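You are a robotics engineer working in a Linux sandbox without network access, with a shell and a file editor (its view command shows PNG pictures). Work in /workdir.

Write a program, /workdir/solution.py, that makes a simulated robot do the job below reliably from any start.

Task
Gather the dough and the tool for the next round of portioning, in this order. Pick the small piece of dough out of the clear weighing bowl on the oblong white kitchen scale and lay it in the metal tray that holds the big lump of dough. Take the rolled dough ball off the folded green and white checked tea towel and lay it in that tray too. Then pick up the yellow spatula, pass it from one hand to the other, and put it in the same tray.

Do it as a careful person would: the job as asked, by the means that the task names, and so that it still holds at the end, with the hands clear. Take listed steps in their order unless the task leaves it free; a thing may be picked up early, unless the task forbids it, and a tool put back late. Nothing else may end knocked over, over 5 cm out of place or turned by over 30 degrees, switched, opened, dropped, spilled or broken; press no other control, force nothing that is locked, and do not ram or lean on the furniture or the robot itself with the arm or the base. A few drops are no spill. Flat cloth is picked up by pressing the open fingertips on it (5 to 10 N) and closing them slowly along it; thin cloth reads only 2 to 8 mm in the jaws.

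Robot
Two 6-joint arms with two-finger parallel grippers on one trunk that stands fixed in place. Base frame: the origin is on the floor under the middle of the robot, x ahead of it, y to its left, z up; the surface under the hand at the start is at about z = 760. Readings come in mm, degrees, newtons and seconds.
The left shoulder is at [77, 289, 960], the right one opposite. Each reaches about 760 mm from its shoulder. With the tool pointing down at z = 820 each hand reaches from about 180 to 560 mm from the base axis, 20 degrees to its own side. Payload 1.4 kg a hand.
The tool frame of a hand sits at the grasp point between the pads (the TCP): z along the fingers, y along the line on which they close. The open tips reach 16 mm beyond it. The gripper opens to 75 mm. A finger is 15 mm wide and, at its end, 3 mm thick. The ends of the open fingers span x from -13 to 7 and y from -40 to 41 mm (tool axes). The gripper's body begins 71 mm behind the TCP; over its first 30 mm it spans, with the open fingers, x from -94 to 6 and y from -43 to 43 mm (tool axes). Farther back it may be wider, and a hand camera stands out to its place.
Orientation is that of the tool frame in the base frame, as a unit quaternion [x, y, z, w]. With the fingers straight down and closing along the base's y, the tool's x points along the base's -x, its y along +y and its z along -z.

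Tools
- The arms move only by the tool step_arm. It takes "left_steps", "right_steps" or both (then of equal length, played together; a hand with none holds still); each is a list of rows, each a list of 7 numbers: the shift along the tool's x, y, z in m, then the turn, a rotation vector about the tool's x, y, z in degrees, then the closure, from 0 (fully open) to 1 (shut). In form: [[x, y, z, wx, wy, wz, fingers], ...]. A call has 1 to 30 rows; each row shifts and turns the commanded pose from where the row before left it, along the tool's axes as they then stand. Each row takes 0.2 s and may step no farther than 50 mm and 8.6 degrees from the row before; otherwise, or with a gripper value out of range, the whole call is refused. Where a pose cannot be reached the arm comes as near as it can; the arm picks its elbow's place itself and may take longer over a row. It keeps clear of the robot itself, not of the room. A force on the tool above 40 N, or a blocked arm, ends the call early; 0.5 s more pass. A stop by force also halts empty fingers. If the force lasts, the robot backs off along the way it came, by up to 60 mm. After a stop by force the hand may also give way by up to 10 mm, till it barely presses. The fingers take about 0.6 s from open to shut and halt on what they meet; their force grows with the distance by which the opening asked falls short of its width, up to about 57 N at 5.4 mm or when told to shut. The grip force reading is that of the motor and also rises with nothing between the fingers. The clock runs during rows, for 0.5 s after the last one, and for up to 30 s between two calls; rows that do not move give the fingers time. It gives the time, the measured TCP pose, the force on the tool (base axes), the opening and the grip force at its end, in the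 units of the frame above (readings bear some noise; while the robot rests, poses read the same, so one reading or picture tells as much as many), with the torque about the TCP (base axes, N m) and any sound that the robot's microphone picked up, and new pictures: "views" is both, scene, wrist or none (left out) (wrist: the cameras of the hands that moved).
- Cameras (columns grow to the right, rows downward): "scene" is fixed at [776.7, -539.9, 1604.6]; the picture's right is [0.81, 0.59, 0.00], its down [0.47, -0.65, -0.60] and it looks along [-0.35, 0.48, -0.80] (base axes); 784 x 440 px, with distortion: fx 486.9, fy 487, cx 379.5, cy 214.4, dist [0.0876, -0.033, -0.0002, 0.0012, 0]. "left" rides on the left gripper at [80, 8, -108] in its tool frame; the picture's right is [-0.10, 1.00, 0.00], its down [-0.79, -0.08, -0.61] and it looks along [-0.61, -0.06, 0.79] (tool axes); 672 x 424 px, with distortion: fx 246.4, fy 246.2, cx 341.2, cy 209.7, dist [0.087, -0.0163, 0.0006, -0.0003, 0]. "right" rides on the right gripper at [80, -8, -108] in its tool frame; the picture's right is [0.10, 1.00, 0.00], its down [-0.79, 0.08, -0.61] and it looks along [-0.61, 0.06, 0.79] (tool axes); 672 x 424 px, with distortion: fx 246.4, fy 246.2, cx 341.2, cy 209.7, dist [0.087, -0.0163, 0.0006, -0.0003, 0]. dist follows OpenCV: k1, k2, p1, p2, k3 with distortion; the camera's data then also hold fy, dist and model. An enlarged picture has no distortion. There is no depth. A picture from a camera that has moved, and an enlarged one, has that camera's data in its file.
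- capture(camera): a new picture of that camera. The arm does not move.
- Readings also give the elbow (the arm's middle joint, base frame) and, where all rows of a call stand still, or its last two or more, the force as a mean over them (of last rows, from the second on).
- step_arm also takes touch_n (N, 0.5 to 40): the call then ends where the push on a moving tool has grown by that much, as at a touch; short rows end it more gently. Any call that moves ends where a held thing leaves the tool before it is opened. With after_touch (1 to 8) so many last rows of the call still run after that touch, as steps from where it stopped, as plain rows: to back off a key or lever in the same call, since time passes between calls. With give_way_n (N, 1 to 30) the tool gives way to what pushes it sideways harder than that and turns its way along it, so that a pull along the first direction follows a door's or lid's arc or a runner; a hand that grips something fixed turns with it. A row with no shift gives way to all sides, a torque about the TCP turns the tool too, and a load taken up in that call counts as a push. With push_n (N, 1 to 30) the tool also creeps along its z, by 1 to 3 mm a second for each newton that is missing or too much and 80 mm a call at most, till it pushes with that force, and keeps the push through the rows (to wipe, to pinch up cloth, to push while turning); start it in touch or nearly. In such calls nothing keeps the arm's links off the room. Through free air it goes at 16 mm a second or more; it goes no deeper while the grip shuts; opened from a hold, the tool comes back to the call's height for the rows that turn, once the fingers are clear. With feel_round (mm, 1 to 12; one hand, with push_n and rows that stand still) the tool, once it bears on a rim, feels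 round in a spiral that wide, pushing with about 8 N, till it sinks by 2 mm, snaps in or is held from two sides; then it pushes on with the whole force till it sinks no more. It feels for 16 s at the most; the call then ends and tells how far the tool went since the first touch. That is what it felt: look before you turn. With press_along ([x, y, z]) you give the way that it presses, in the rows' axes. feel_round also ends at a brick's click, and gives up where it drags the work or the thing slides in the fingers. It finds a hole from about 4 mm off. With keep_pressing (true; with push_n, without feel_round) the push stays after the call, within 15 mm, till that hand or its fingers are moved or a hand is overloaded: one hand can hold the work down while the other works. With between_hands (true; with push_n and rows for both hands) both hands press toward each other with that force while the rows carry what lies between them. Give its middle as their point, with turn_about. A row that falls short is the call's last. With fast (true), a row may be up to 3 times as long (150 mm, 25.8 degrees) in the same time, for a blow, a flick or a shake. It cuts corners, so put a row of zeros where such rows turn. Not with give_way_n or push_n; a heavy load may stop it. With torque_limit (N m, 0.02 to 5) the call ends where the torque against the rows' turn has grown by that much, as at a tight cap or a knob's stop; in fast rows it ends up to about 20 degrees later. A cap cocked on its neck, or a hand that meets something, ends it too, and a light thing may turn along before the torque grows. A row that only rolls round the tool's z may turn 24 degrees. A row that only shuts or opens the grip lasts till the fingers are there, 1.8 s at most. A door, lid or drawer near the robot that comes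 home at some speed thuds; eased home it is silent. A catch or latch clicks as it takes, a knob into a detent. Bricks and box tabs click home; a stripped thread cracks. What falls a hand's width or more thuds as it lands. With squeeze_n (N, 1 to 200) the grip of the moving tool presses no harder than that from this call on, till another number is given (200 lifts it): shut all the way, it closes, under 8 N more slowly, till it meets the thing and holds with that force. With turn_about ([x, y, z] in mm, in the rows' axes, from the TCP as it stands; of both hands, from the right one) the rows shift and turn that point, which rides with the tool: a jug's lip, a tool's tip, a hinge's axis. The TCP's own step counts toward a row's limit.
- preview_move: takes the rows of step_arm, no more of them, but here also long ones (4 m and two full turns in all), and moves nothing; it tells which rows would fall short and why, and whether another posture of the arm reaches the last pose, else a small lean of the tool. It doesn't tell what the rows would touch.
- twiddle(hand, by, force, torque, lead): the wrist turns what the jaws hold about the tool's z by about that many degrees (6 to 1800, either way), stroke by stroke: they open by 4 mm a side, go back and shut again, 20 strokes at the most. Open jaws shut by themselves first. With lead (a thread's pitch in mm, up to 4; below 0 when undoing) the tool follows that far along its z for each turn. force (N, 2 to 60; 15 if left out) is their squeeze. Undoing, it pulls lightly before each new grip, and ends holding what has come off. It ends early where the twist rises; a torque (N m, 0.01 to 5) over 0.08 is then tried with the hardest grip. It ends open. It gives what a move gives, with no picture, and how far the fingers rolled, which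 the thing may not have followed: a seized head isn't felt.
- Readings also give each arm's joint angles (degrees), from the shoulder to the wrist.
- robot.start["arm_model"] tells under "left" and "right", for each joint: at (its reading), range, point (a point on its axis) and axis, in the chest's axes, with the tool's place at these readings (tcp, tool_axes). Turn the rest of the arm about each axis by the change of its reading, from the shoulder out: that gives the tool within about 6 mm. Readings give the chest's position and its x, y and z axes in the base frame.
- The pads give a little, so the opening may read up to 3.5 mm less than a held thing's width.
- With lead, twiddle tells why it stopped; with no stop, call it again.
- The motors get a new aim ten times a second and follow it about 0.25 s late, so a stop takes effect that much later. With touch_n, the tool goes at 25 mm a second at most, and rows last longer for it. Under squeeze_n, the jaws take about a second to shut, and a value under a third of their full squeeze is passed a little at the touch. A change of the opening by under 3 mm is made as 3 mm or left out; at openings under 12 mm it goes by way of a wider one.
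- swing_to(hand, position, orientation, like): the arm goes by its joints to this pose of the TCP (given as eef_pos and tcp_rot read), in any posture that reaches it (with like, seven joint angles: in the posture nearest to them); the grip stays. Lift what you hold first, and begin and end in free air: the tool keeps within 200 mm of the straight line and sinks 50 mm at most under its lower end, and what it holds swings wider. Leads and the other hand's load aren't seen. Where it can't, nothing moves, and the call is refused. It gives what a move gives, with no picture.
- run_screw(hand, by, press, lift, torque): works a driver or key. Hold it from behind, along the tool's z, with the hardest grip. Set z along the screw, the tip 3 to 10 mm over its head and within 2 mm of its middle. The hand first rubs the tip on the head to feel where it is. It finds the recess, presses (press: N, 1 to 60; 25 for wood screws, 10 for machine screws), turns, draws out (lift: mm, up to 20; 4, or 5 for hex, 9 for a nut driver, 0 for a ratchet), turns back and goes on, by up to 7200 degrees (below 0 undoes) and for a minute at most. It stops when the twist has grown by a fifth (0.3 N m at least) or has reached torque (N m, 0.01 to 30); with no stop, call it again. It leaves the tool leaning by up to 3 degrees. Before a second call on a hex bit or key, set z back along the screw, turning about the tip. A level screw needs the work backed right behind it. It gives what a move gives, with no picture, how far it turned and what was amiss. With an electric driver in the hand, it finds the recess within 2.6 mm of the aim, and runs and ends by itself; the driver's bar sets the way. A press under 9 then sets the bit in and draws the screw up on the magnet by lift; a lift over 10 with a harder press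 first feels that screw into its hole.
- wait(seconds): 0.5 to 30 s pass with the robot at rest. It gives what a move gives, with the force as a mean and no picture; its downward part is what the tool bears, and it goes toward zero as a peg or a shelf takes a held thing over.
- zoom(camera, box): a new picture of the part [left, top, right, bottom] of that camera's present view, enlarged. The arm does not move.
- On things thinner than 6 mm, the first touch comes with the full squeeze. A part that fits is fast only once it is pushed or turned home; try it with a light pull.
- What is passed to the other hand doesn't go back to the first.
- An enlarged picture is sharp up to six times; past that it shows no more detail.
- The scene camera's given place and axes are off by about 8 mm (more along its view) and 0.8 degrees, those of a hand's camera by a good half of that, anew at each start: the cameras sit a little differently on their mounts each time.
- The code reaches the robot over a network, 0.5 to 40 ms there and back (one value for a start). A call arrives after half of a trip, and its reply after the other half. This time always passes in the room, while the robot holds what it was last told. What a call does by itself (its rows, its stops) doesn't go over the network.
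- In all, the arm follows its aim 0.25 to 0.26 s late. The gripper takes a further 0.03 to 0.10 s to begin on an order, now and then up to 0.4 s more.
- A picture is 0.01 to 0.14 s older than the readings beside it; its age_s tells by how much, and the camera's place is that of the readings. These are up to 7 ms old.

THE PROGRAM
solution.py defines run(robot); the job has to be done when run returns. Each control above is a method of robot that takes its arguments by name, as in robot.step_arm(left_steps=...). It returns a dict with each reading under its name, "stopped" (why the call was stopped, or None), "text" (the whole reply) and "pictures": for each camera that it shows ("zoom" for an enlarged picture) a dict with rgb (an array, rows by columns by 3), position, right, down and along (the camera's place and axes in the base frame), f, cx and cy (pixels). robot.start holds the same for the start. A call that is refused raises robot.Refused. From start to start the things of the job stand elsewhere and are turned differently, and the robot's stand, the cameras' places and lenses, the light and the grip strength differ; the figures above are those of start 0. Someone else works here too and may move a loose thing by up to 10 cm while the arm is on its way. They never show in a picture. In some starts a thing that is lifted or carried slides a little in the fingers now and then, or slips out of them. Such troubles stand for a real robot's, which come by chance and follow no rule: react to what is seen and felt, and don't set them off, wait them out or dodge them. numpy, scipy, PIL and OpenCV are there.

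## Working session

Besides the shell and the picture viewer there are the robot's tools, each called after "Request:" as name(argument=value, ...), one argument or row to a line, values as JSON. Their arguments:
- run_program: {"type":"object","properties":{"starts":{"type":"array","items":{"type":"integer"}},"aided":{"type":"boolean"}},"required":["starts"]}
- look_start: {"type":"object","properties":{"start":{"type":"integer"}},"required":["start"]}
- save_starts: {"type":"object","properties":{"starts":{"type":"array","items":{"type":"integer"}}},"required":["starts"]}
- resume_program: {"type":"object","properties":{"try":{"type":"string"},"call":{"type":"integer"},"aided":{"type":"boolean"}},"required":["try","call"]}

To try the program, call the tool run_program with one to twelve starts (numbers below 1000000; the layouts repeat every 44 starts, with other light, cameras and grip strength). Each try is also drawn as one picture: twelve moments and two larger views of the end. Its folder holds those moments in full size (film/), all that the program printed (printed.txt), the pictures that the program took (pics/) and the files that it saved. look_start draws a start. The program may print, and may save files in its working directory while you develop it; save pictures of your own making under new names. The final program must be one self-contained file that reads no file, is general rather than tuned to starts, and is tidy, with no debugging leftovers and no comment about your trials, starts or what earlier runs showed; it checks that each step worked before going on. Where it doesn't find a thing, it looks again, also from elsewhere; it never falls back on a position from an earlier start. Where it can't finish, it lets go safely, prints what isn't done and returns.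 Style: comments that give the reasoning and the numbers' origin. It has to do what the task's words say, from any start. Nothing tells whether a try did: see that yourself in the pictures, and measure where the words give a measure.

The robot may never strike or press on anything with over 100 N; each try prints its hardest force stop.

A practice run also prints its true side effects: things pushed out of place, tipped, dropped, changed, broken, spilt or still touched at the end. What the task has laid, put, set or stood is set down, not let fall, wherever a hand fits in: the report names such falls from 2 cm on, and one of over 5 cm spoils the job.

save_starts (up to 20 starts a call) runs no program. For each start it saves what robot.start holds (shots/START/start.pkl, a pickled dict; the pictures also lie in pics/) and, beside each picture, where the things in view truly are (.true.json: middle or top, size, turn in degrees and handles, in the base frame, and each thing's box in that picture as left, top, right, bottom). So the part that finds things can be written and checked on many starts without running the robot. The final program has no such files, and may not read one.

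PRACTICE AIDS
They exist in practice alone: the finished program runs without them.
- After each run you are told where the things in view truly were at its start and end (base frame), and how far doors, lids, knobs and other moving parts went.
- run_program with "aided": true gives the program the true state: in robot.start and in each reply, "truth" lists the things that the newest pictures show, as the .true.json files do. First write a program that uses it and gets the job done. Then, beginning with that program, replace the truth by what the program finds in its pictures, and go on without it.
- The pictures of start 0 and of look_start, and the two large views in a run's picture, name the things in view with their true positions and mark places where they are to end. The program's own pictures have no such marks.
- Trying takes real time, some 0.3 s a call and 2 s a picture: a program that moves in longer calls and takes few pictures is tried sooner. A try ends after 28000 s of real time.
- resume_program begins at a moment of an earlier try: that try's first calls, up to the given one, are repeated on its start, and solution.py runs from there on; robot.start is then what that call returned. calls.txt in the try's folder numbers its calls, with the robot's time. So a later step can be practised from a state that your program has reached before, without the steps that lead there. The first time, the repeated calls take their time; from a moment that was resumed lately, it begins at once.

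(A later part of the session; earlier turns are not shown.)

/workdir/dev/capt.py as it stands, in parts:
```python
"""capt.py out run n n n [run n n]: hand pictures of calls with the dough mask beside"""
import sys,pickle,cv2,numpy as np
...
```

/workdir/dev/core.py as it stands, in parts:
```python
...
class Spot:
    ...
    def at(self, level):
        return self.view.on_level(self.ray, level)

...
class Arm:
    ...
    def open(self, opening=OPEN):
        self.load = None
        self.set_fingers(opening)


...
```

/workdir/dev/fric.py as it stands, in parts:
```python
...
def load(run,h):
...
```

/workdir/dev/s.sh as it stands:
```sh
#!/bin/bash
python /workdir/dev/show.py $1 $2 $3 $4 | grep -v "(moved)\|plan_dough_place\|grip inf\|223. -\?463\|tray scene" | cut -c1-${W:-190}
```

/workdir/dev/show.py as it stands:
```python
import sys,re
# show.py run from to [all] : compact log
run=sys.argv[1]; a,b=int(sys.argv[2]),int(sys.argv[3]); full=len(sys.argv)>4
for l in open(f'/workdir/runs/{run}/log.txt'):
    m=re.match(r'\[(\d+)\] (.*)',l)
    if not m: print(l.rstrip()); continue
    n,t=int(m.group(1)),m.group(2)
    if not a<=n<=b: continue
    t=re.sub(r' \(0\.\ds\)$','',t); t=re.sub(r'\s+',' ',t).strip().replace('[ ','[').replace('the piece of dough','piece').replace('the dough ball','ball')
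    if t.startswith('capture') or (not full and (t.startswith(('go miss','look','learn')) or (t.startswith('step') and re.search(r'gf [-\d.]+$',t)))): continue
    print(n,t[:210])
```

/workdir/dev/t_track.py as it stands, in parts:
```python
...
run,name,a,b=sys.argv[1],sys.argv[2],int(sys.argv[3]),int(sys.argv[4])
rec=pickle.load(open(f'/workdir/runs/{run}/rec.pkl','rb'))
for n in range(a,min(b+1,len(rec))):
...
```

Request:
run_program(
  starts=[0,13,16,34,25,31,18,6],
  aided=true,
)

```text
start 0: the program ran to its end; ended at 291 s after 130 calls; force stops 0; side effects: none; picture: runs/021_start0/film.png
truly, at the start (base frame, mm): dough piece middle [643.0, -336.0, 812.0]; work tray top [608.0, -81.0, 763.0], turned -86.0 degrees; dough ball middle [380.0, -230.0, 786.0]; spatula middle [259.0, 87.0, 763.0], turned -172.0 degrees; work tray middle [608.0, -81.0, 774.0], turned -86.0 degrees; folded tea towel middle [355.0, -205.0, 768.0], turned -90.0 degrees; dough ball middle [514.0, 148.0, 773.0]; dough ball middle [561.0, 145.0, 774.0]; dough ball middle [574.0, 97.0, 774.0]; dough ball middle [561.0, 195.0, 772.0]; dough ball middle [561.0, 239.0, 774.0]; tray of dough balls middle [566.0, 226.0, 774.0], turned -87.0 degrees; dough ball middle [604.0, 148.0, 772.0]; scale zero button middle [532.0, -328.0, 787.0], slid to -0.0 (shut 0.0, open 2.0); dough ball middle [620.0, 101.0, 773.0]; dough ball middle [607.0, 197.0, 773.0]
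truly, at the end (base frame, mm): dough piece middle [601.0, -175.0, 771.0]; work tray top [608.0, -81.0, 763.0], turned -86.0 degrees; dough ball middle [571.0, -130.0, 773.0]; spatula middle [519.0, -88.0, 766.0], turned 94.0 degrees; work tray middle [608.0, -81.0, 774.0], turned -86.0 degrees; folded tea towel middle [355.0, -205.0, 768.0], turned -90.0 degrees; scale zero button middle [532.0, -328.0, 787.0], slid to -0.0 (shut 0.0, open 2.0); dough ball middle [550.0, 334.0, 774.0]
truly, parts that move: scale zero button slides from 0 (shut) to 2 (open) mm: -0 at the start, -0 to -0 on the way, -0 at the end; scale power button slides from 0 (shut) to 2 (open) mm: -0 at the start, -0 to -0 on the way, -0 at the end; round scale tare button slides from 0 (shut) to 2 (open) mm: -0 at the start, -0 to -0 on the way, -0 at the end; round scale power button slides from 0 (shut) to 2 (open) mm: -0 at the start, -0 to -0 on the way, -0 at the end
the spatula: it has been moved

start 13: the program ran to its end; ended at 320 s after 147 calls; force stops 0; side effects: none; picture: runs/021_start13/film.png
truly, at the start (base frame, mm): dough piece middle [643.0, -386.0, 812.0]; work tray top [608.0, -131.0, 763.0], turned -86.0 degrees; dough ball middle [380.0, -280.0, 786.0]; spatula middle [206.0, -6.0, 763.0], turned -50.0 degrees; work tray middle [608.0, -131.0, 774.0], turned -86.0 degrees; folded tea towel middle [355.0, -255.0, 768.0], turned -90.0 degrees; dough ball middle [514.0, 97.0, 773.0]; scale zero button middle [532.0, -379.0, 787.0], slid to -0.0 (shut 0.0, open 2.0); dough ball middle [562.0, 94.0, 774.0]; dough ball middle [574.0, 47.0, 774.0]; scale power button middle [603.0, -327.0, 787.0], slid to -0.0 (shut 0.0, open 2.0); dough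 ball middle [561.0, 145.0, 772.0]; dough ball middle [561.0, 189.0, 774.0]; tray of dough balls middle [566.0, 175.0, 774.0], turned -87.0 degrees; dough piece middle [617.0, -147.0, 773.0]; dough ball middle [604.0, 98.0, 772.0]
truly, at the end (base frame, mm): dough piece middle [605.0, -221.0, 771.0]; work tray top [608.0, -131.0, 763.0], turned -86.0 degrees; dough ball middle [507.0, -127.0, 773.0]; spatula middle [556.0, -103.0, 766.0], turned 94.0 degrees; work tray middle [608.0, -131.0, 774.0], turned -86.0 degrees; folded tea towel middle [355.0, -255.0, 768.0], turned -90.0 degrees; scale zero button middle [532.0, -379.0, 787.0], slid to -0.0 (shut 0.0, open 2.0); weighing bowl middle [622.0, -430.0, 833.0], turned -145.0 degrees; dough ball middle [550.0, 284.0, 774.0]
truly, parts that move: scale zero button slides from 0 (shut) to 2 (open) mm: -0 at the start, -0 to -0 on the way, -0 at the end; scale power button slides from 0 (shut) to 2 (open) mm: -0 at the start, -0 to -0 on the way, -0 at the end; round scale tare button slides from 0 (shut) to 2 (open) mm: -0 at the start, -0 to -0 on the way, -0 at the end; round scale power button slides from 0 (shut) to 2 (open) mm: -0 at the start, -0 to -0 on the way, -0 at the end
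the spatula: the left arm can't reach [206. -12. 839.]
the spatula: the left arm can't reach [205. -12. 839.]

start 16: the program ran to its end; ended at 358 s after 162 calls; force stops 0; side effects: none; picture: runs/021_start16/film.png
truly, at the start (base frame, mm): dough piece middle [253.0, -727.0, 812.0]; work tray top [408.0, -522.0, 763.0], turned -131.0 degrees; dough ball middle [142.0, -467.0, 786.0]; spatula middle [231.0, -135.0, 763.0], turned -88.0 degrees; work tray middle [408.0, -522.0, 774.0], turned -131.0 degrees; folded tea towel middle [142.0, -431.0, 768.0], turned -135.0 degrees; dough ball middle [503.0, -294.0, 773.0]; dough piece middle [445.0, -475.0, 770.0]; dough ball middle [510.0, -372.0, 774.0]; dough ball middle [535.0, -330.0, 774.0]; dough piece middle [403.0, -540.0, 773.0]; dough ball middle [545.0, -402.0, 773.0]; dough piece middle [397.0, -574.0, 771.0]; dough piece middle [422.0, -563.0, 772.0]; dough ball middle [570.0, -294.0, 772.0]; dough ball middle [567.0, -358.0, 772.0]
truly, at the end (base frame, mm): dough piece middle [342.0, -569.0, 771.0]; work tray top [408.0, -522.0, 763.0], turned -131.0 degrees; dough ball middle [420.0, -664.0, 772.0]; spatula middle [356.0, -459.0, 766.0], turned 48.0 degrees; work tray middle [408.0, -522.0, 774.0], turned -131.0 degrees; folded tea towel middle [142.0, -431.0, 768.0], turned -135.0 degrees; scale zero button middle [180.0, -644.0, 787.0], slid to -0.0 (shut 0.0, open 2.0); scale power button middle [267.0, -658.0, 787.0], slid to -0.0 (shut 0.0, open 2.0); dough piece middle [403.0, -540.0, 773.0]; dough piece middle [397.0, -574.0, 771.0]; dough piece middle [421.0, -563.0, 772.0]; dough piece middle [445.0, -475.0, 770.0]; weighing bowl middle [208.0,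 -737.0, 833.0], turned 173.0 degrees; dough piece middle [412.0, -612.0, 770.0]; kitchen scale middle [212.0, -713.0, 780.0], turned 171.0 degrees; dough piece middle [434.0, -598.0, 771.0]
truly, parts that move: scale zero button slides from 0 (shut) to 2 (open) mm: -0 at the start, -0 to -0 on the way, -0 at the end; scale power button slides from 0 (shut) to 2 (open) mm: -0 at the start, -0 to -0 on the way, -0 at the end; round scale tare button slides from 0 (shut) to 2 (open) mm: -0 at the start, -0 to -0 on the way, -0 at the end; round scale power button slides from 0 (shut) to 2 (open) mm: -0 at the start, -0 to -0 on the way, -0 at the end
the dough ball: it isn't in the right hand any more
the spatula: it has been moved

start 34: the program ran to its end; ended at 286 s after 152 calls; force stops 0; side effects: none; picture: runs/021_start34/film.png
truly, at the start (base frame, mm): dough piece middle [288.0, -692.0, 812.0]; work tray top [443.0, -487.0, 763.0], turned -131.0 degrees; dough ball middle [177.0, -431.0, 786.0]; spatula middle [232.0, -179.0, 763.0], turned -48.0 degrees; work tray middle [443.0, -487.0, 774.0], turned -131.0 degrees; folded tea towel middle [177.0, -396.0, 768.0], turned -135.0 degrees; dough piece middle [480.0, -440.0, 770.0]; dough piece middle [438.0, -505.0, 773.0]; dough piece middle [432.0, -539.0, 771.0]; dough ball middle [545.0, -337.0, 774.0]; dough piece middle [457.0, -528.0, 772.0]; dough ball middle [538.0, -259.0, 773.0]; scale power button middle [302.0, -622.0, 787.0], slid to -0.0 (shut 0.0, open 2.0); dough ball middle [570.0, -295.0, 774.0]; scale zero button middle [215.0, -609.0, 787.0], slid to -0.0 (shut 0.0, open 2.0); dough piece middle [447.0, -577.0, 770.0]
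truly, at the end (base frame, mm): dough piece middle [368.0, -542.0, 771.0]; work tray top [443.0, -487.0, 763.0], turned -131.0 degrees; dough ball middle [177.0, -431.0, 786.0]; spatula middle [232.0, -179.0, 763.0], turned -48.0 degrees; work tray middle [443.0, -487.0, 774.0], turned -131.0 degrees; folded tea towel middle [177.0, -396.0, 768.0], turned -135.0 degrees; scale zero button middle [215.0, -609.0, 787.0], slid to -0.0 (shut 0.0, open 2.0); scale power button middle [302.0, -622.0, 787.0], slid to -0.0 (shut 0.0, open 2.0); weighing bowl middle [243.0, -704.0, 833.0], turned 172.0 degrees; kitchen scale middle [248.0, -677.0, 780.0], turned 171.0 degrees; dough piece middle [438.0, -505.0, 773.0]; dough piece middle [432.0, -539.0, 771.0]; dough piece middle [457.0, -528.0, 772.0]; dough piece middle [447.0, -577.0, 770.0]; dough piece middle [480.0, -440.0, 770.0]; dough piece middle [470.0, -563.0, 771.0]
truly, parts that move: scale power button slides from 0 (shut) to 2 (open) mm: -0 at the start, -0 to -0 on the way, -0 at the end; scale zero button slides from 0 (shut) to 2 (open) mm: -0 at the start, -0 to -0 on the way, -0 at the end; round scale power button slides from 0 (shut) to 2 (open) mm: -0 at the start, -0 to -0 on the way, -0 at the end; round scale tare button slides from 0 (shut) to 2 (open) mm: -0 at the start, -0 to -0 on the way, -0 at the end
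the dough ball: it doesn't show where it was
the dough ball: it doesn't show where it was
the dough ball: it doesn't show where it was
the dough ball: the right arm can't reach [ 188. -426.  859.]
the dough ball: the right arm can't reach [ 190. -427.  858.]
the dough ball: the right arm can't reach [ 191. -427.  858.]
the dough ball: it doesn't show where it was
the dough ball: the right arm can't reach [ 191. -428.  859.]
Stopped: the dough ball didn't get into the tray in 8 attempts. Still to be put in the tray: the dough ball, the spatula.

start 25: the program ran to its end; ended at 521 s after 221 calls; force stops 0; side effects: none; picture: runs/021_start25/film.png
truly, at the start (base frame, mm): dough piece middle [727.0, 182.0, 812.0]; work tray top [523.0, 337.0, 763.0], turned -41.0 degrees; dough ball middle [467.0, 71.0, 786.0]; spatula middle [244.0, 180.0, 763.0], turned -23.0 degrees; work tray middle [523.0, 337.0, 774.0], turned -41.0 degrees; dough ball middle [294.0, 432.0, 773.0]; dough ball middle [330.0, 464.0, 774.0]; dough ball middle [372.0, 439.0, 774.0]; dough ball middle [294.0, 499.0, 772.0]; dough ball middle [358.0, 497.0, 772.0]; dough ball middle [403.0, 474.0, 773.0]; dough ball middle [263.0, 530.0, 774.0]; tray of dough balls middle [276.0, 524.0, 774.0], turned -42.0 degrees; dough ball middle [326.0, 533.0, 773.0]; dough piece middle [475.0, 374.0, 770.0]; dough ball middle [423.0, 499.0, 773.0]
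truly, at the end (base frame, mm): dough piece middle [580.0, 260.0, 771.0]; work tray top [523.0, 337.0, 763.0], turned -41.0 degrees; dough ball middle [487.0, 309.0, 773.0]; spatula middle [472.0, 258.0, 766.0], turned -42.0 degrees; work tray middle [523.0, 337.0, 774.0], turned -41.0 degrees; dough ball middle [294.0, 432.0, 773.0]; dough ball middle [263.0, 530.0, 774.0]; dough ball middle [294.0, 499.0, 772.0]; dough ball middle [330.0, 464.0, 774.0]; tray of dough balls middle [276.0, 524.0, 774.0], turned -42.0 degrees; dough ball middle [227.0, 567.0, 773.0]; dough ball middle [282.0, 569.0, 773.0]; dough ball middle [326.0, 533.0, 773.0]; dough ball middle [188.0, 590.0, 774.0]; dough ball middle [358.0, 497.0, 772.0]; dough ball middle [249.0, 595.0, 772.0]
truly, parts that move: scale zero button slides from 0 (shut) to 2 (open) mm: -0 at the start, -0 to -0 on the way, -0 at the end; scale power button slides from 0 (shut) to 2 (open) mm: -0 at the start, -0 to -0 on the way, -0 at the end; round scale power button slides from 0 (shut) to 2 (open) mm: -0 at the start, -0 to -0 on the way, -0 at the end; round scale tare button slides from 0 (shut) to 2 (open) mm: -0 at the start, -0 to -0 on the way, -0 at the end
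the dough ball: it isn't in the left hand any more

start 31: the program ran to its end; ended at 352 s after 162 calls; force stops 0; side effects: none; picture: runs/021_start31/film.png
truly, at the start (base frame, mm): dough piece middle [643.0, -336.0, 812.0]; work tray top [608.0, -81.0, 763.0], turned -86.0 degrees; dough ball middle [380.0, -230.0, 786.0]; spatula middle [228.0, 46.0, 763.0], turned 61.0 degrees; work tray middle [608.0, -81.0, 774.0], turned -86.0 degrees; folded tea towel middle [355.0, -205.0, 768.0], turned -90.0 degrees; scale zero button middle [532.0, -329.0, 787.0], slid to -0.0 (shut 0.0, open 2.0); dough ball middle [514.0, 147.0, 773.0]; scale power button middle [604.0, -277.0, 787.0], slid to -0.0 (shut 0.0, open 2.0); dough ball middle [562.0, 144.0, 774.0]; dough ball middle [574.0, 97.0, 774.0]; weighing bowl middle [622.0, -379.0, 833.0], turned -144.0 degrees; kitchen scale middle [604.0, -354.0, 780.0], turned -144.0 degrees; dough ball middle [561.0, 195.0, 772.0]; dough piece middle [617.0, -97.0, 773.0]; dough ball middle [561.0, 239.0, 774.0]
truly, at the end (base frame, mm): dough piece middle [520.0, -184.0, 771.0]; work tray top [608.0, -81.0, 763.0], turned -86.0 degrees; dough ball middle [515.0, -100.0, 773.0]; spatula middle [572.0, -89.0, 766.0], turned 109.0 degrees; work tray middle [608.0, -81.0, 774.0], turned -86.0 degrees; folded tea towel middle [355.0, -205.0, 768.0], turned -90.0 degrees; scale zero button middle [532.0, -329.0, 787.0], slid to -0.0 (shut 0.0, open 2.0); weighing bowl middle [623.0, -381.0, 833.0], turned -146.0 degrees
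truly, parts that move: scale zero button slides from 0 (shut) to 2 (open) mm: -0 at the start, -0 to -0 on the way, -0 at the end; scale power button slides from 0 (shut) to 2 (open) mm: -0 at the start, -0 to -0 on the way, -0 at the end; round scale tare button slides from 0 (shut) to 2 (open) mm: -0 at the start, -0 to -0 on the way, -0 at the end; round scale power button slides from 0 (shut) to 2 (open) mm: -0 at the start, -0 to -0 on the way, -0 at the end
the dough ball: it isn't in the right hand any more
the dough ball: it isn't in the right hand any more

start 18: the program ran to its end; ended at 284 s after 129 calls; force stops 0; side effects: none; picture: runs/021_start18/film.png
truly, at the start (base frame, mm): dough piece middle [643.0, -336.0, 812.0]; work tray top [608.0, -81.0, 763.0], turned -86.0 degrees; dough ball middle [380.0, -230.0, 786.0]; spatula middle [319.0, 24.0, 763.0], turned 104.0 degrees; work tray middle [608.0, -81.0, 774.0], turned -86.0 degrees; folded tea towel middle [355.0, -205.0, 768.0], turned -90.0 degrees; dough ball middle [514.0, 148.0, 773.0]; scale zero button middle [532.0, -328.0, 787.0], slid to -0.0 (shut 0.0, open 2.0); dough ball middle [561.0, 145.0, 774.0]; dough ball middle [574.0, 97.0, 774.0]; dough ball middle [561.0, 195.0, 772.0]; scale power button middle [604.0, -277.0, 787.0], slid to -0.0 (shut 0.0, open 2.0); dough ball middle [561.0, 239.0, 774.0]; tray of dough balls middle [566.0, 226.0, 774.0], turned -87.0 degrees; dough ball middle [604.0, 148.0, 772.0]; dough ball middle [607.0, 197.0, 773.0]
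truly, at the end (base frame, mm): dough piece middle [593.0, -181.0, 771.0]; work tray top [608.0, -81.0, 763.0], turned -86.0 degrees; dough ball middle [504.0, -137.0, 773.0]; spatula middle [549.0, -79.0, 766.0], turned 93.0 degrees; work tray middle [608.0, -81.0, 774.0], turned -86.0 degrees; folded tea towel middle [355.0, -205.0, 768.0], turned -90.0 degrees; scale zero button middle [532.0, -328.0, 787.0], slid to -0.0 (shut 0.0, open 2.0); dough ball middle [550.0, 334.0, 774.0]; weighing bowl middle [624.0, -381.0, 833.0], turned -146.0 degrees; dough ball middle [562.0, 291.0, 773.0]
truly, parts that move: scale zero button slides from 0 (shut) to 2 (open) mm: -0 at the start, -0 to -0 on the way, -0 at the end; scale power button slides from 0 (shut) to 2 (open) mm: -0 at the start, -0 to -0 on the way, -0 at the end; round scale tare button slides from 0 (shut) to 2 (open) mm: -0 at the start, -0 to -0 on the way, -0 at the end; round scale power button slides from 0 (shut) to 2 (open) mm: -0 at the start, -0 to -0 on the way, -0 at the end

start 6: the program ran to its end; ended at 342 s after 151 calls; force stops 0; side effects: none; picture: runs/021_start6/film.png
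truly, at the start (base frame, mm): dough piece middle [643.0, -336.0, 812.0]; work tray top [608.0, -81.0, 763.0], turned -86.0 degrees; dough ball middle [380.0, -230.0, 786.0]; spatula middle [235.0, 71.0, 763.0], turned -180.0 degrees; work tray middle [608.0, -81.0, 774.0], turned -86.0 degrees; folded tea towel middle [355.0, -205.0, 768.0], turned -90.0 degrees; dough ball middle [514.0, 147.0, 773.0]; scale zero button middle [532.0, -329.0, 787.0], slid to -0.0 (shut 0.0, open 2.0); dough ball middle [562.0, 144.0, 774.0]; dough ball middle [574.0, 97.0, 774.0]; dough ball middle [561.0, 195.0, 772.0]; dough piece middle [617.0, -97.0, 773.0]; dough piece middle [601.0, -21.0, 770.0]; scale power button middle [604.0, -277.0, 787.0], slid to -0.0 (shut 0.0, open 2.0); dough ball middle [561.0, 239.0, 774.0]; dough piece middle [637.0, -126.0, 771.0]
truly, at the end (base frame, mm): dough piece middle [609.0, -189.0, 770.0]; work tray top [608.0, -81.0, 763.0], turned -86.0 degrees; dough ball middle [514.0, -128.0, 773.0]; spatula middle [562.0, -69.0, 766.0], turned 107.0 degrees; work tray middle [608.0, -81.0, 774.0], turned -86.0 degrees; folded tea towel middle [355.0, -205.0, 768.0], turned -90.0 degrees; scale zero button middle [532.0, -329.0, 787.0], slid to -0.0 (shut 0.0, open 2.0)
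truly, parts that move: scale zero button slides from 0 (shut) to 2 (open) mm: -0 at the start, -0 to -0 on the way, -0 at the end; scale power button slides from 0 (shut) to 2 (open) mm: -0 at the start, -0 to -0 on the way, -0 at the end; round scale tare button slides from 0 (shut) to 2 (open) mm: -0 at the start, -0 to -0 on the way, -0 at the end; round scale power button slides from 0 (shut) to 2 (open) mm: -0 at the start, -0 to -0 on the way, -0 at the end
the piece of dough: it isn't in the right hand any more
```

```bash
cd /workdir; cat > dev/at.sh <<'E'
#!/bin/bash
# at.sh run pattern : call numbers of matching log lines
grep "$2" /workdir/runs/$1/log.txt | sed 's/\[\([0-9]*\)\].*/\1/' | tr '\n' ' '; echo
E
chmod +x dev/at.sh; n=$(dev/at.sh 021_start34 "piece of dough done"); dev/s.sh 021_start34 $n $((n+62)) | grep -v "^[0-9]* withdraw"
```

```text
47 spot piece right True mark 32 used True [375.3 -541.1 773.5] err [7.3 0.9 2.5] size 14.9 slim 1.93
47 deliver piece done (7.2s)
47 plan_dough_grip 87.6 left [179.1 -421.1 794.9] tilt 67 q [-82. 85. 30. -3. -3. -18.] radius 13.0 focus [0. 0. 0.] crowd 77.0 open 40
47 plan_dough_grip 0.0 right [181.1 -431.7 794.5] tilt 0 q [-49. 6. 147. 25. -1. 12.] radius 13.0 focus [0. 0. 0.] crowd 0.0 open 40
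48 travel right [144.5 -481.3 1010. ] tilt 0 q [-69. -7. 104. 80. -1. 4.] miss [-1.6 -2.2 1.2]
49 spot ball right True mark None used False [188.7 -434.2 785.5] err [11.7 -3.2 -0.5]
50 travel right [186.2 -480.2 1050. ] tilt 10 q [-59. -10. 96. 81. -0. 4.] miss [1.1 1.2 0.2]
51 spot ball right True mark None used False [187.8 -432.2 785.5] err [10.8 -1.2 -0.5]
52 travel right [144.5 -481.3 960. ] tilt 0 q [-69. -7. 115. 69. -1. 4.] miss [-1.6 1.1 0.2]
53 spot ball right True mark None used False [188.8 -435. 785.5] err [11.8 -4. -0.5]
58 spot ball scene True mark None used False [183.4 -430. 785.5] err [6.4 1. -0.5]
58 plan_dough_grip 80.9 left [182.1 -419.8 793.2] tilt 66 q [-81. 85. 30. -2. -6. -14.] radius 13.0 focus [0. 0. 0.] crowd 74.2 open 40
58 plan_dough_grip 0.0 right [183. -429.7 794.5] tilt 0 q [-49. 5. 147. 25. -1. 13.] radius 13.0 focus [0. 0. 0.] crowd 0.0 open 40
59 travel right [144.5 -481.3 1010. ] tilt 0 q [-69. -7. 104. 80. -1. 5.] miss [-0.8 -1. -0.8]
60 spot ball right True mark None used False [188.7 -434. 785.5] err [11.7 -3. -0.5]
61 travel right [186.2 -480.2 1050. ] tilt 10 q [-59. -10. 97. 80. 0. 5.] miss [-0.8 1. 2. ]
62 spot ball right True mark None used False [188.8 -432.1 785.5] err [11.8 -1.1 -0.5]
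63 travel right [144.5 -481.3 960. ] tilt 0 q [-69. -7. 115. 68. -1. 5.] miss [-0. -0.9 -0.1]
64 spot ball right True mark None used False [189. -435.5 785.5] err [12. -4.5 -0.5]
69 spot ball scene True mark None used False [183.6 -430.1 785.5] err [6.6 0.9 -0.5]
69 plan_dough_grip 80.9 left [182.4 -419.9 793.2] tilt 66 q [-81. 85. 29. -2. -6. -14.] radius 13.0 focus [0. 0. 0.] crowd 74.2 open 40
69 plan_dough_grip 0.0 right [183.3 -429.7 794.5] tilt 0 q [-50. 6. 147. 25. -1. 9.] radius 13.0 focus [0. 0. 0.] crowd 0.0 open 40
70 travel right [144.5 -481.3 1010. ] tilt 0 q [-70. -7. 104. 80. -1. 5.] miss [-0.1 -0.7 0. ]
71 spot ball right True mark None used False [189. -433.4 785.5] err [12. -2.4 -0.5]
72 travel right [186.2 -480.2 1050. ] tilt 10 q [-60. -10. 97. 80. 0. 5.] miss [-0.4 -0.3 0.2]
73 spot ball right True mark None used False [189.4 -432. 785.5] err [12.4 -1. -0.5]
74 travel right [144.5 -481.3 960. ] tilt 0 q [-70. -7. 116. 68. -1. 5.] miss [-0.4 1.5 -1.3]
75 spot ball right False mark None used False [189.4 -432. 785.5] err [12.4 -1. -0.5]
80 spot ball scene True mark None used False [184.3 -429.2 785.5] err [7.3 1.8 -0.5]
80 plan_dough_grip 79.5 left [183.9 -418.9 793.2] tilt 66 q [-79. 85. 28. -1. -11. -17.] radius 13.0 focus [0. 0. 0.] crowd 72.7 open 40
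80 plan_dough_grip 0.0 right [184. -428.9 794.5] tilt 0 q [-50. 6. 147. 25. -1. 9.] radius 13.0 focus [0. 0. 0.] crowd 0.0 open 40
81 travel right [144.5 -481.3 1010. ] tilt 0 q [-70. -7. 104. 80. -1. 5.] miss [-0.8 -0.6 0.1]
82 spot ball right True mark None used False [189.7 -433.6 785.5] err [12.7 -2.6 -0.5]
83 travel right [111.8 -493.2 1050. ] tilt 10 q [-80. -13. 99. 81. 0. 6.] miss [-0.1 -0.2 0.1]
84 spot ball right False mark None used False [189.7 -433.6 785.5] err [12.7 -2.6 -0.5]
85 travel right [186.2 -480.2 960. ] tilt 0 q [-59. -3. 112. 68. -1. 5.] miss [-0.9 -0.4 0.6]
86 spot ball right True mark 0 used True [184.7 -429.5 785.7] err [7.7 1.5 -0.3] size 12.0 slim 1.43
86 plan_dough_grip 74.0 left [185.2 -417.7 795.7] tilt 68 q [-77. 85. 29. -1. -23. -33.] radius 10.0 focus [-4.5 -9.4 0. ] crowd 61.0 open 34
86 plan_dough_grip 1.3 right [187.6 -426.1 793.6] tilt 33 q [-10. 21. 150. 27. -28. 55.] radius 10.0 focus [-4.5 -9.4 0. ] crowd 0.0 open 35
87 travel right [187.6 -426.1 903.6] tilt 33 q [-10. -3. 140. 59. -28. 55.] miss [-0.7 -0.1 0.8]
88 spot ball right True mark 0 used False [184.7 -429.5 785.7] err [7.7 1.5 -0.3]
89 step r 11 rows -> [174.1 -432.2 879.9] F [-0.2 -0.7 2.3] w 74.9 gf 0.0 right hand out of reach, approached as far as the arm can: row 5 (row 5: the arm would meet the robot's body; short 
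90 step r 8 rows -> [173.6 -432.1 880.1] F [0.8 -0.9 2.4] w 74.9 gf 0.2 right hand out of reach, approached as far as the arm can: row 2 (row 2: the arm would meet the robot's body; short by
91 step r 8 rows -> [173.6 -432.1 880. ] F [0.1 -0.1 1.8] w 74.9 gf 0.0 right hand out of reach, approached as far as the arm can: row 1 (row 1: the arm would meet the robot's body; short by
95 plan_dough_grip 74.0 left [185.2 -417.7 795.7] tilt 68 q [-77. 85. 29. -1. -23. -33.] radius 10.0 focus [-4.5 -9.4 0. ] crowd 61.0 open 34
95 plan_dough_grip 1.3 right [187.6 -426.1 793.6] tilt 33 q [-10. 21. 150. 27. -28. 55.] radius 10.0 focus [-4.5 -9.4 0. ] crowd 0.0 open 35
96 travel right [144.5 -481.3 1010. ] tilt 0 q [-70. -6. 104. 79. -1. 5.] miss [-0.8 1.5 -1.9]
97 spot ball right True mark None used False [188.9 -432.8 785.5] err [11.9 -1.8 -0.5]
98 travel right [144.5 -481.3 1050. ] tilt 10 q [-70. -13. 99. 81. 0. 6.] miss [-0.3 -0.3 -0.4]
99 spot ball right True mark None used False [191.1 -432.5 785.5] err [14.1 -1.5 -0.5]
100 travel right [186.2 -480.2 960. ] tilt 0 q [-59. -3. 112. 68. -1. 5.] miss [-0.9 1.9 -1.4]
101 spot ball right True mark 33 used True [187.6 -430.3 785.5] err [10.6 0.7 -0.5] size 12.0 slim 1.43
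101 plan_dough_grip 72.6 left [188.1 -418.5 795.4] tilt 68 q [-77. 86. 27. -1. -23. -33.] radius 10.1 focus [-4.3 -9.5 0. ] crowd 59.3 open 34
101 plan_dough_grip 1.3 right [190.5 -426.9 793.3] tilt 33 q [-10. 21. 150. 27. -28. 55.] radius 10.1 focus [-4.3 -9.5 0. ] crowd 0.0 open 35
102 travel right [190.5 -426.9 903.3] tilt 33 q [-10. -3. 140. 59. -28. 56.] miss [-2.4 1.3 -1.7]
103 spot ball right True mark 33 used False [187.6 -430.3 785.5] err [10.6 0.7 -0.5]
104 step r 10 rows -> [172.6 -431.6 879.6] F [0.1 0.3 2. ] w 74.9 gf 0.1 right hand out of reach, approached as far as the arm can: row 5 (row 5: the arm would meet the robot's body; short b
105 step r 8 rows -> [171.2 -431.4 879. ] F [1.1 -0.4 0.2] w 74.9 gf 0.0 right hand out of reach, approached as far as the arm can: row 2 (row 2: the arm would meet the robot's body; short b
106 step r 8 rows -> [171.2 -431.4 878.9] F [1.5 -0.8 1. ] w 74.9 gf 0.1 right hand out of reach, approached as far as the arm can: row 1 (row 1: the arm would meet the robot's body; short b
```

```bash
cd /workdir; for r in 16 25 31 6; do for n in $(dev/at.sh 021_start$r "follow_grip False"); do echo "== $r $n"; W=150 dev/s.sh 021_start$r $((n-13)) $n all | grep -v "go miss\|look\|plan_"; done; done | cut -c1-140
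```

```text
== 16 68
55 spot ball right True mark 16 used True [139.2 -464. 786.2] err [-2.8 3. 0.2] size 14.7 slim 1.06
56 step r 8 rows -> [138.6 -475.7 906.9] F [-0.7 0.4 2.1] w 75.0 gf 0.1
56 travel right [138.9 -463.5 905.2] tilt 0 q [-66. -6. 127. 57. 1. 1.] miss [-1.4 0.2 1.5]
57 spot ball right True mark 16 used True [139.2 -463.9 786.1] err [-2.8 3.1 0.1] size 14.1 slim 1.08
58 step r 11 rows -> [141. -474.3 859.4] F [-0.6 0.6 1.5] w 75.0 gf 0.1
59 spot ball right True mark 16 used True [139.3 -463.9 786.1] err [-2.7 3.1 0.1] size 13.9 slim 1.09
60 step r 4 rows -> [140.8 -473.6 858.7] F [0.2 1. 1.2] w 43.0 gf 0.1
61 step r 9 rows -> [138.4 -472.6 821.3] F [0.1 1.1 1.5] w 43.0 gf 0.0
62 spot ball right True mark 16 used False [139.3 -463.9 786.1] err [-2.7 3.1 0.1]
63 step r 10 rows -> [139.1 -472. 793.5] F [-0.9 0.4 5.1] w 43.0 gf 0.0
63 settle right miss [0.2 1. 1. ] rot [0.1 -0.1 0.3]
64 step r 4 rows -> [137.9 -472.3 793.6] F [-1.6 1.5 5.3] w 31.2 gf 1.6
65 step r 4 rows -> [138. -472.5 793.6] F [-0.6 -0.8 5. ] w 27.6 gf 2.5
66 step r 4 rows -> [138.7 -472.7 793.5] F [-0.3 -0.5 4.8] w 25.0 gf 0.0
67 step r 12 rows -> [141.1 -476.3 838.5] F [0.4 -1.4 -2.1] w 25.0 gf 0.1
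68 follow_grip False [-1.3 -0. 10. ]
== 25 99
86 spot ball left True mark 0 used True [460.1 70.3 785.5] err [-6.9 -0.7 -0.5] size 14.3 slim 1.09
87 step l 11 rows -> [458.3 72.5 858.7] F [0.7 0.6 2.7] w 74.5 gf 0.1
88 spot ball left True mark 0 used True [460. 70.4 785.5] err [-7. -0.6 -0.5] size 14.0 slim 1.10
89 step l 4 rows -> [457.7 73.2 855.1] F [-1.9 0.8 0.3] w 43.0 gf 0.1
90 step l 9 rows -> [464.2 71.2 820.9] F [-3.1 1.8 1.8] w 43.0 gf 0.2
91 spot ball left True mark 0 used True [460. 70.3 785.5] err [-7. -0.7 -0.5] size 14.0 slim 1.06
92 step l 10 rows -> [464.9 67.6 795. ] F [-4.9 4.4 3.4] w 43.0 gf 0.1
93 step l 5 rows -> [466.6 68.8 795.2] F [-5.9 4. 2.4] w 43.0 gf 0.1
94 step l 5 rows -> [466.2 68. 794.9] F [-1.7 1.4 3.5] w 42.8 gf 0.1
94 settle left miss [-2.8 1.5 2.4] rot [0.4 0.3 0.2]
95 step l 4 rows -> [469.2 65.9 794.8] F [0.9 -0.2 4.4] w 30.8 gf 1.0
96 step l 4 rows -> [469.2 65.5 794.9] F [3.7 -3.7 4.3] w 26.8 gf 0.3
97 step l 4 rows -> [469.2 65.6 794.9] F [3.5 -2.6 4.9] w 24.4 gf 0.5
98 step l 12 rows -> [464.8 69.4 834.6] F [0.1 -1.2 -2.2] w 24.2 gf 0.0
99 follow_grip False [-1.3 0. 11.4]
== 31 64
51 spot ball right True mark 0 used True [376.8 -229. 786.2] err [-3.2 1. 0.2] size 14.2 slim 1.08
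52 step r 8 rows -> [380.9 -226. 902.9] F [-4. -2. -0.9] w 74.9 gf 0.1
52 travel right [376.3 -229.1 905.2] tilt 0 q [13. 21. 97. 59. -0. -1.] miss [-0.8 -0.1 0.1]
53 spot ball right True mark 0 used True [376.7 -229. 786.2] err [-3.3 1. 0.2] size 14.0 slim 1.08
54 step r 11 rows -> [379. -225.4 856.1] F [-2. -0.6 0.3] w 74.9 gf 0.1
55 spot ball right True mark 0 used True [376.6 -228.9 786.2] err [-3.4 1.1 0.2] size 13.8 slim 1.07
56 step r 4 rows -> [378.8 -225.5 855.9] F [-2.1 -0.7 1. ] w 40.8 gf 0.0
57 step r 9 rows -> [379.1 -226.3 820. ] F [0. -0.2 1.3] w 40.8 gf 0.1
58 spot ball right True mark 0 used True [376.7 -228.9 786.2] err [-3.3 1.1 0.2] size 13.7 slim 1.10
59 step r 10 rows -> [379. -225.3 791.8] F [-0.4 -0.1 2.9] w 40.8 gf 0.0
59 settle right miss [-1.1 0.7 1.1] rot [-0. 0. 0.1]
60 step r 4 rows -> [379. -224.9 791.8] F [0.2 -0.8 4. ] w 30.2 gf 1.2
61 step r 4 rows -> [379.1 -225.2 791.8] F [0.2 -0.1 3.4] w 26.3 gf 0.3
62 step r 4 rows -> [379.3 -225.4 791.8] F [0. -0.9 3.6] w 23.4 gf 0.0
63 step r 12 rows -> [380.5 -226. 834.7] F [0.5 0.4 -2.3] w 23.4 gf 0.1
64 follow_grip False [-1.4 -0. 10.1]
== 31 84
71 spot ball right True mark 44 used True [377. -229. 785.5] err [-2. 1. -0.5] size 13.9 slim 1.20
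72 step r 8 rows -> [381.2 -226.5 901.2] F [-2.6 0.3 0. ] w 74.6 gf 0.0
72 travel right [376.5 -229.1 904.5] tilt 0 q [13. 21. 97. 58. -0. -1.] miss [-0.2 -1.1 -0.4]
73 spot ball right True mark 44 used True [376.4 -230.2 785.4] err [-2.6 -0.2 -0.6] size 13.7 slim 1.20
74 step r 11 rows -> [379.7 -227.5 856.2] F [0. 0.9 1.4] w 74.6 gf 0.0
75 spot ball right True mark 44 used True [376.6 -230.3 785.5] err [-2.4 -0.3 -0.5] size 13.5 slim 1.20
76 step r 4 rows -> [380.1 -227.6 855.7] F [0.1 -0.2 0.4] w 39.5 gf 0.1
77 step r 9 rows -> [378.9 -227.3 817.6] F [-1.1 -0.1 2.8] w 39.5 gf 0.1
78 spot ball right True mark 44 used True [376.6 -230.2 785.8] err [-2.4 -0.2 -0.2] size 13.5 slim 1.20
79 step r 10 rows -> [380.1 -227.5 791.8] F [0.5 1. 2.5] w 39.5 gf 0.1
79 settle right miss [1. -0.3 1.5] rot [-0.1 0.1 -0.1]
80 step r 4 rows -> [379.9 -227.3 791.7] F [-0.9 0.8 4. ] w 26.8 gf 0.5
81 step r 4 rows -> [379.9 -227.3 791.7] F [-0.6 1.7 3.2] w 23.9 gf 0.3
82 step r 4 rows -> [380. -227.3 791.7] F [0.6 -0.6 3.8] w 20.5 gf 0.0
83 step r 12 rows -> [381.4 -227. 834.2] F [0.2 -0.2 -2.2] w 20.5 gf 0.0
84 follow_grip False [0.4 0. 10.5]
== 6 36
23 spot piece right True mark 43 used True [641.3 -339.4 813.1] err [-1.7 -3.4 1.1] size 14.8 slim 1.55
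24 step r 11 rows -> [622.4 -340.1 885.1] F [1.1 0. 1.5] w 74.9 gf 0.1
25 spot piece right True mark 43 used True [641.8 -339. 812.8] err [-1.2 -3. 0.8] size 14.4 slim 1.49
26 step r 4 rows -> [622.4 -340. 883.9] F [-3.6 1.2 0.4] w 38.9 gf 0.0
27 step r 10 rows -> [636.6 -338.3 847.1] F [-2.7 0. -0.2] w 38.9 gf 0.0
28 spot piece right True mark 43 used True [640.2 -338.1 813.3] err [-2.8 -2.1 1.3] size 13.6 slim 1.48
29 step r 10 rows -> [639.7 -338.4 821.4] F [-8.4 1.1 1.7] w 38.9 gf 0.0
30 step r 4 rows -> [644.6 -338.9 821.5] F [-14.3 2.1 1.7] w 38.9 gf 0.0
31 step r 4 rows -> [645.3 -338.3 821.6] F [-6.6 -0.2 1. ] w 38.9 gf 0.1
31 settle right miss [2.7 0.5 1.3] rot [-0. -0.5 0. ]
32 step r 4 rows -> [646.8 -337.4 821.8] F [6.4 -1.2 2. ] w 27.1 gf 0.0
33 step r 4 rows -> [646.6 -337.1 821.6] F [-3.5 0.2 0.9] w 23.1 gf 0.2
34 step r 4 rows -> [646.8 -337.4 821.7] F [-4.6 1.4 0.9] w 19.8 gf 0.0
35 step r 12 rows -> [631.1 -336.6 865.3] F [0.6 -0.1 -0.5] w 19.8 gf 0.2
36 follow_grip False [3.2 0. 9.6]
```

```bash
cd /workdir; cat dev/capt.py; cat > dev/pic.py <<'E'
import sys,pickle,cv2,numpy as np
# pic.py out cols width run:call ...   pictures from the recordings (env BOX=l,t,r,b)
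import os
out,cols,w=sys.argv[1],int(sys.argv[2]),int(sys.argv[3]); ims=[]; recs={}
box=list(map(int,os.environ.get('BOX','0,0,9999,9999').split(',')))
for a in sys.argv[4:]:
    run,n=a.split(':'); rec=recs.setdefault(run,None) or pickle.load(open(f'/workdir/runs/{run}/rec.pkl','rb')); recs={run:rec}
    p=list(rec[int(n)][2]['pictures'].values())[0]; im=p['rgb'][box[1]:box[3],box[0]:box[2],::-1]
    if not ims: h=int(w*im.shape[0]/im.shape[1])
    s=min(w/im.shape[1],h/im.shape[0]); im=cv2.resize(im,None,fx=s,fy=s,interpolation=cv2.INTER_AREA if s<1 else cv2.INTER_CUBIC)
    c=np.zeros((h,w,3),np.uint8); c[:im.shape[0],:im.shape[1]]=im[:h,:w]; cv2.putText(c,a,(3,14),0,0.45,(0,0,255),1); ims.append(c)
while len(ims)%cols: ims.append(ims[0]*0)
cv2.imwrite(out,np.vstack([np.hstack(ims[i:i+cols]) for i in range(0,len(ims),cols)]))
E
BOX=230,80,450,290 python dev/pic.py dev/m1.png 4 300 021_start16:62 021_start16:68 021_start25:91 021_start25:99 021_start31:58 021_start31:64 021_start31:78 021_start31:84 021_start6:28 021_start6:36 021_start34:49 021_start34:86
cat > dev/t_near.py <<'E'
import sys,pickle,numpy as np
run,name,a,b=sys.argv[1],sys.argv[2],int(sys.argv[3]),int(sys.argv[4])
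rec=pickle.load(open(f'/workdir/runs/{run}/rec.pkl','rb')); h='right'; p=None
for n in range(a,min(b+1,len(rec))):
    nm,k,r=rec[n]
    if nm=='step_arm': h='left' if 'left_steps' in k else 'right'; p=np.array(r[h+'_eef_pos'])
    c=[t for t in r.get('truth') or [] if t['name']==name and 'centre' in t]
    if p is not None and c:
        t=min(c,key=lambda t:np.linalg.norm(t['centre']-p)); print(n,nm[:4],p,r.get(h+'_gripper_width'),t['centre'],t.get('size'))
E
python dev/t_near.py 021_start16 "dough ball" 63 68;python dev/t_near.py 021_start25 "dough ball" 94 99; python dev/t_near.py 021_start31 "dough ball" 59 64; python dev/t_near.py 021_start31 "dough ball" 79 84; python dev/t_near.py 021_start6 "dough piece" 31 36
```

```text
"""capt.py out run n n n [run n n]: hand pictures of calls with the dough mask beside"""
import sys,pickle,cv2,numpy as np
sys.path.insert(0,'/workdir/dev'); from core import *
import os; X0,Y0,W,H=eval(os.environ.get("BOX","176,0,320,260")); out=sys.argv[1]; tiles=[]
for a in sys.argv[2:]:
    if 'start' in a: rec=pickle.load(open(f'/workdir/runs/{a}/rec.pkl','rb')); run=a; continue
    n=int(a); cam=rec[n][1]['camera']; p=rec[n][2]['pictures'][cam]; v=View(cam,None,p,white_of(rec[0][2]['pictures'][cam]['rgb']))
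    im=p['rgb'].copy(); m=v.dough&~ndimage.binary_erosion(v.dough); im[m]=(255,0,0)
    im=cv2.resize(im[Y0:Y0+H,X0:X0+W] if cam!='scene' else im,(480,390),interpolation=cv2.INTER_CUBIC); cv2.putText(im,f'{run} {n}',(3,14),0,0.5,(0,0,255),1); tiles.append(im[...,::-1])
while len(tiles)%3: tiles.append(tiles[0]*0)
cv2.imwrite(out,np.vstack([np.hstack(tiles[i:i+3]) for i in range(0,len(tiles),3)]))
63 step [ 139.1 -472.   793.5] 43.0 [142.0, -467.0, 786.0] None
64 step [ 137.9 -472.3  793.6] 31.2 [142.0, -466.0, 786.0] None
65 step [ 138.  -472.5  793.6] 27.6 [142.0, -467.0, 786.0] None
66 step [ 138.7 -472.7  793.5] 25.0 [142.0, -467.0, 786.0] None
67 step [ 141.1 -476.3  838.5] 25.0 [142.0, -467.0, 786.0] None
68 capt [ 141.1 -476.3  838.5] None [142.0, -467.0, 786.0] None
94 step [466.2  68.  794.9] 42.8 [467.0, 71.0, 786.0] None
95 step [469.2  65.9 794.8] 30.8 [467.0, 71.0, 786.0] None
96 step [469.2  65.5 794.9] 26.8 [467.0, 71.0, 786.0] None
97 step [469.2  65.6 794.9] 24.4 [467.0, 71.0, 786.0] None
98 step [464.8  69.4 834.6] 24.2 [467.0, 70.0, 786.0] None
99 capt [464.8  69.4 834.6] None [467.0, 70.0, 786.0] None
59 step [ 379.  -225.3  791.8] 40.8 [380.0, -230.0, 786.0] None
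60 step [ 379.  -224.9  791.8] 30.2 [380.0, -230.0, 786.0] None
61 step [ 379.1 -225.2  791.8] 26.3 [380.0, -229.0, 786.0] None
62 step [ 379.3 -225.4  791.8] 23.4 [380.0, -229.0, 786.0] None
63 step [ 380.5 -226.   834.7] 23.4 [379.0, -230.0, 786.0] None
64 capt [ 380.5 -226.   834.7] None [379.0, -230.0, 786.0] None
79 step [ 380.1 -227.5  791.8] 39.5 [379.0, -230.0, 786.0] None
80 step [ 379.9 -227.3  791.7] 26.8 [379.0, -230.0, 786.0] None
81 step [ 379.9 -227.3  791.7] 23.9 [379.0, -231.0, 786.0] None
82 step [ 380.  -227.3  791.7] 20.5 [379.0, -230.0, 786.0] None
83 step [ 381.4 -227.   834.2] 20.5 [379.0, -230.0, 786.0] None
84 capt [ 381.4 -227.   834.2] None [379.0, -230.0, 786.0] None
31 step [ 645.3 -338.3  821.6] 38.9 [649.0, -336.0, 812.0] None
32 step [ 646.8 -337.4  821.8] 27.1 [651.0, -337.0, 812.0] None
33 step [ 646.6 -337.1  821.6] 23.1 [650.0, -335.0, 812.0] None
34 step [ 646.8 -337.4  821.7] 19.8 [649.0, -334.0, 813.0] None
35 step [ 631.1 -336.6  865.3] 19.8 [607.0, -342.0, 813.0] None
36 capt [ 631.1 -336.6  865.3] None [607.0, -342.0, 813.0] None
```

View /workdir/dev/m1.png

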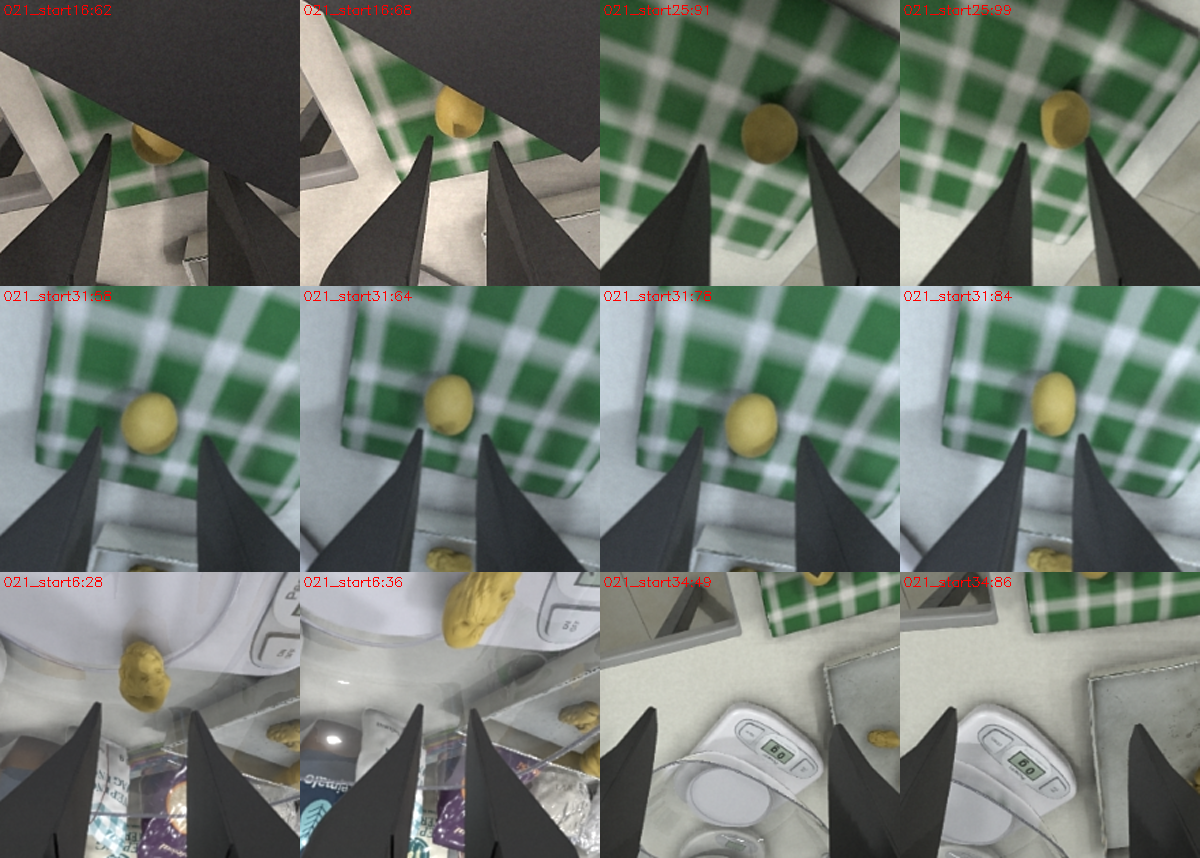

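```bash
cd /workdir; ls runs | tr '\n' ' '; echo; cat dev/exp1.py dev/exp2.py dev/exp4.py | cut -c1-200; for r in runs/01[0-6]*; do grep -l "squeeze_n" $r/solution.py >/dev/null && echo $r $(grep -o "squeeze_n=[a-zA-Z0-9._]*" $r/solution.py | sort -u | tr '\n' ' '); done
```

```text
003_start1 004_start6 005_start1 006_start19 006_start24 006_start31 007_start0 008_start0 009_start0 010_start0 010_start3 011_start0 011_start3 012_start0 013_start13 013_start16 013_start2 013_start4 013_start5 013_start7 014_start0 015_start0 016_start0 017_start4 017_start5 017_start7 018_start16 019_start17 019_start4 019_start5 019_start7 020_start17 020_start4 020_start5 020_start7 021_start0 021_start13 021_start16 021_start18 021_start25 021_start31 021_start34 021_start6 

def _run(robot):
    bench = Bench(robot); bench.survey(); arm = bench.arms["right"]
    rng = np.random.default_rng(0)
    for place, tilt, roll in (([750., -250, 905], 55, -20), ([690., -330, 905], 42, 30), ([605., -330, 905], 20, 30), ([605., -330, 905], 33, 30), ([400., -230, 850], 0, 0)):
        place = np.array(place); pose = place, pointing("right", place, tilt, 0, roll); errs = []
        bench.move(arm, arm.above(pose, 70))
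        for k in range(5):
            off = rng.normal(0, 3, 3); p = arm.above(pose, 70); arm.go(p, pace=20); e = [arm.pose[0] - p[0]]
            for h in (28, 0):
                off = off + rng.normal(0, 1.5, 3); p = arm.above((place + off, pose[1]), h); arm.go(p, pace=8); e.append(arm.pose[0] - p[0])
            errs.append(e)
        print(place, "elbow", arm.joints[2].round(), "mean", np.mean(errs, 0).round(1).tolist(), "sd", np.std(errs, 0).round(1).tolist())

def _run(robot):
    bench = Bench(robot); bench.survey(); arm = bench.arms["right"]
    bench.room.bowl, place = bench.search("the bowl with the piece of dough", bench.find_bowl); bench.room.redraw()
    shots = []
    for place, head in (([490., -330, 895], -15), ([520., -250, 900], -52), ([470., -450, 895], 30)):
        place = np.array(place); bench.move(arm, (place, turn(Z, head) @ turn(Y, -72) @ DOWN))
        v = bench.eyes.look("right"); c = v.pixels(np.r_[bench.room.bowl[:2], 825]).astype(int)
        z = robot.zoom(camera="right", box=[int(c[0]) - 150, max(int(c[1]) - 95, 0), int(c[0]) + 150, int(c[1]) + 95])["pictures"]["zoom"]
        shots.append((z, bench.room.bowl, v.pose, camera_pose(_REC[-2][2]["pictures"]["right"])))
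    _pk.dump(shots, open("shots.pkl", "wb"))

def _run(robot):
    bench = Bench(robot); piece, ball, spatula = find_things(bench); piece.inspect(); arm = bench.arms["right"]
    f = unit(piece.focus); best = None
    for s in (1, -1):
        rot = turn(Z, atan2(s * f[1], s * f[0]) + ASKEW) @ DOWN
        pose = arm.shifted((piece.place - rot @ PAD, rot), 0 * Z)
        c = bench.room.crowding(pose, 50.) - min(arm.spare(pose), 5)
        if best is None or c < best[0]: best = c, pose
    pose = best[1]; _log("pose", best[0], piece.radius, piece.focus)
    off = pose[0] - piece.place
    piece.approach(arm, lambda: (piece.place + off, pose[1]), 50); arm.settle((piece.place + off, pose[1]))
    for w in (38, 32, 28, 24.5, 21, 17.5):
        arm.set_fingers(w); bench.eyes.take("right")
    arm.go(arm.shifted(arm.pose, 8 * Z), pace=10); bench.eyes.take("right")
    arm.go(arm.shifted(arm.pose, 20 * Z), pace=10); bench.eyes.take("right")
    arm.go(arm.shifted(arm.pose, -27 * Z), pace=10); arm.open(45); bench.eyes.take("right")
    bench.withdraw()
ASKEW = 35
runs/010_start0 squeeze_n=squeeze
runs/010_start3 squeeze_n=squeeze
runs/011_start0 squeeze_n=squeeze
runs/011_start3 squeeze_n=squeeze
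runs/012_start0 squeeze_n=self.SQUEEZE
runs/013_start13 squeeze_n=self.SQUEEZE
runs/013_start16 squeeze_n=self.SQUEEZE
runs/013_start2 squeeze_n=self.SQUEEZE
runs/013_start4 squeeze_n=self.SQUEEZE
runs/013_start5 squeeze_n=self.SQUEEZE
runs/013_start7 squeeze_n=self.SQUEEZE
runs/014_start0 squeeze_n=self.SQUEEZE
runs/015_start0 squeeze_n=self.SQUEEZE
runs/016_start0 squeeze_n=self.SQUEEZE
```

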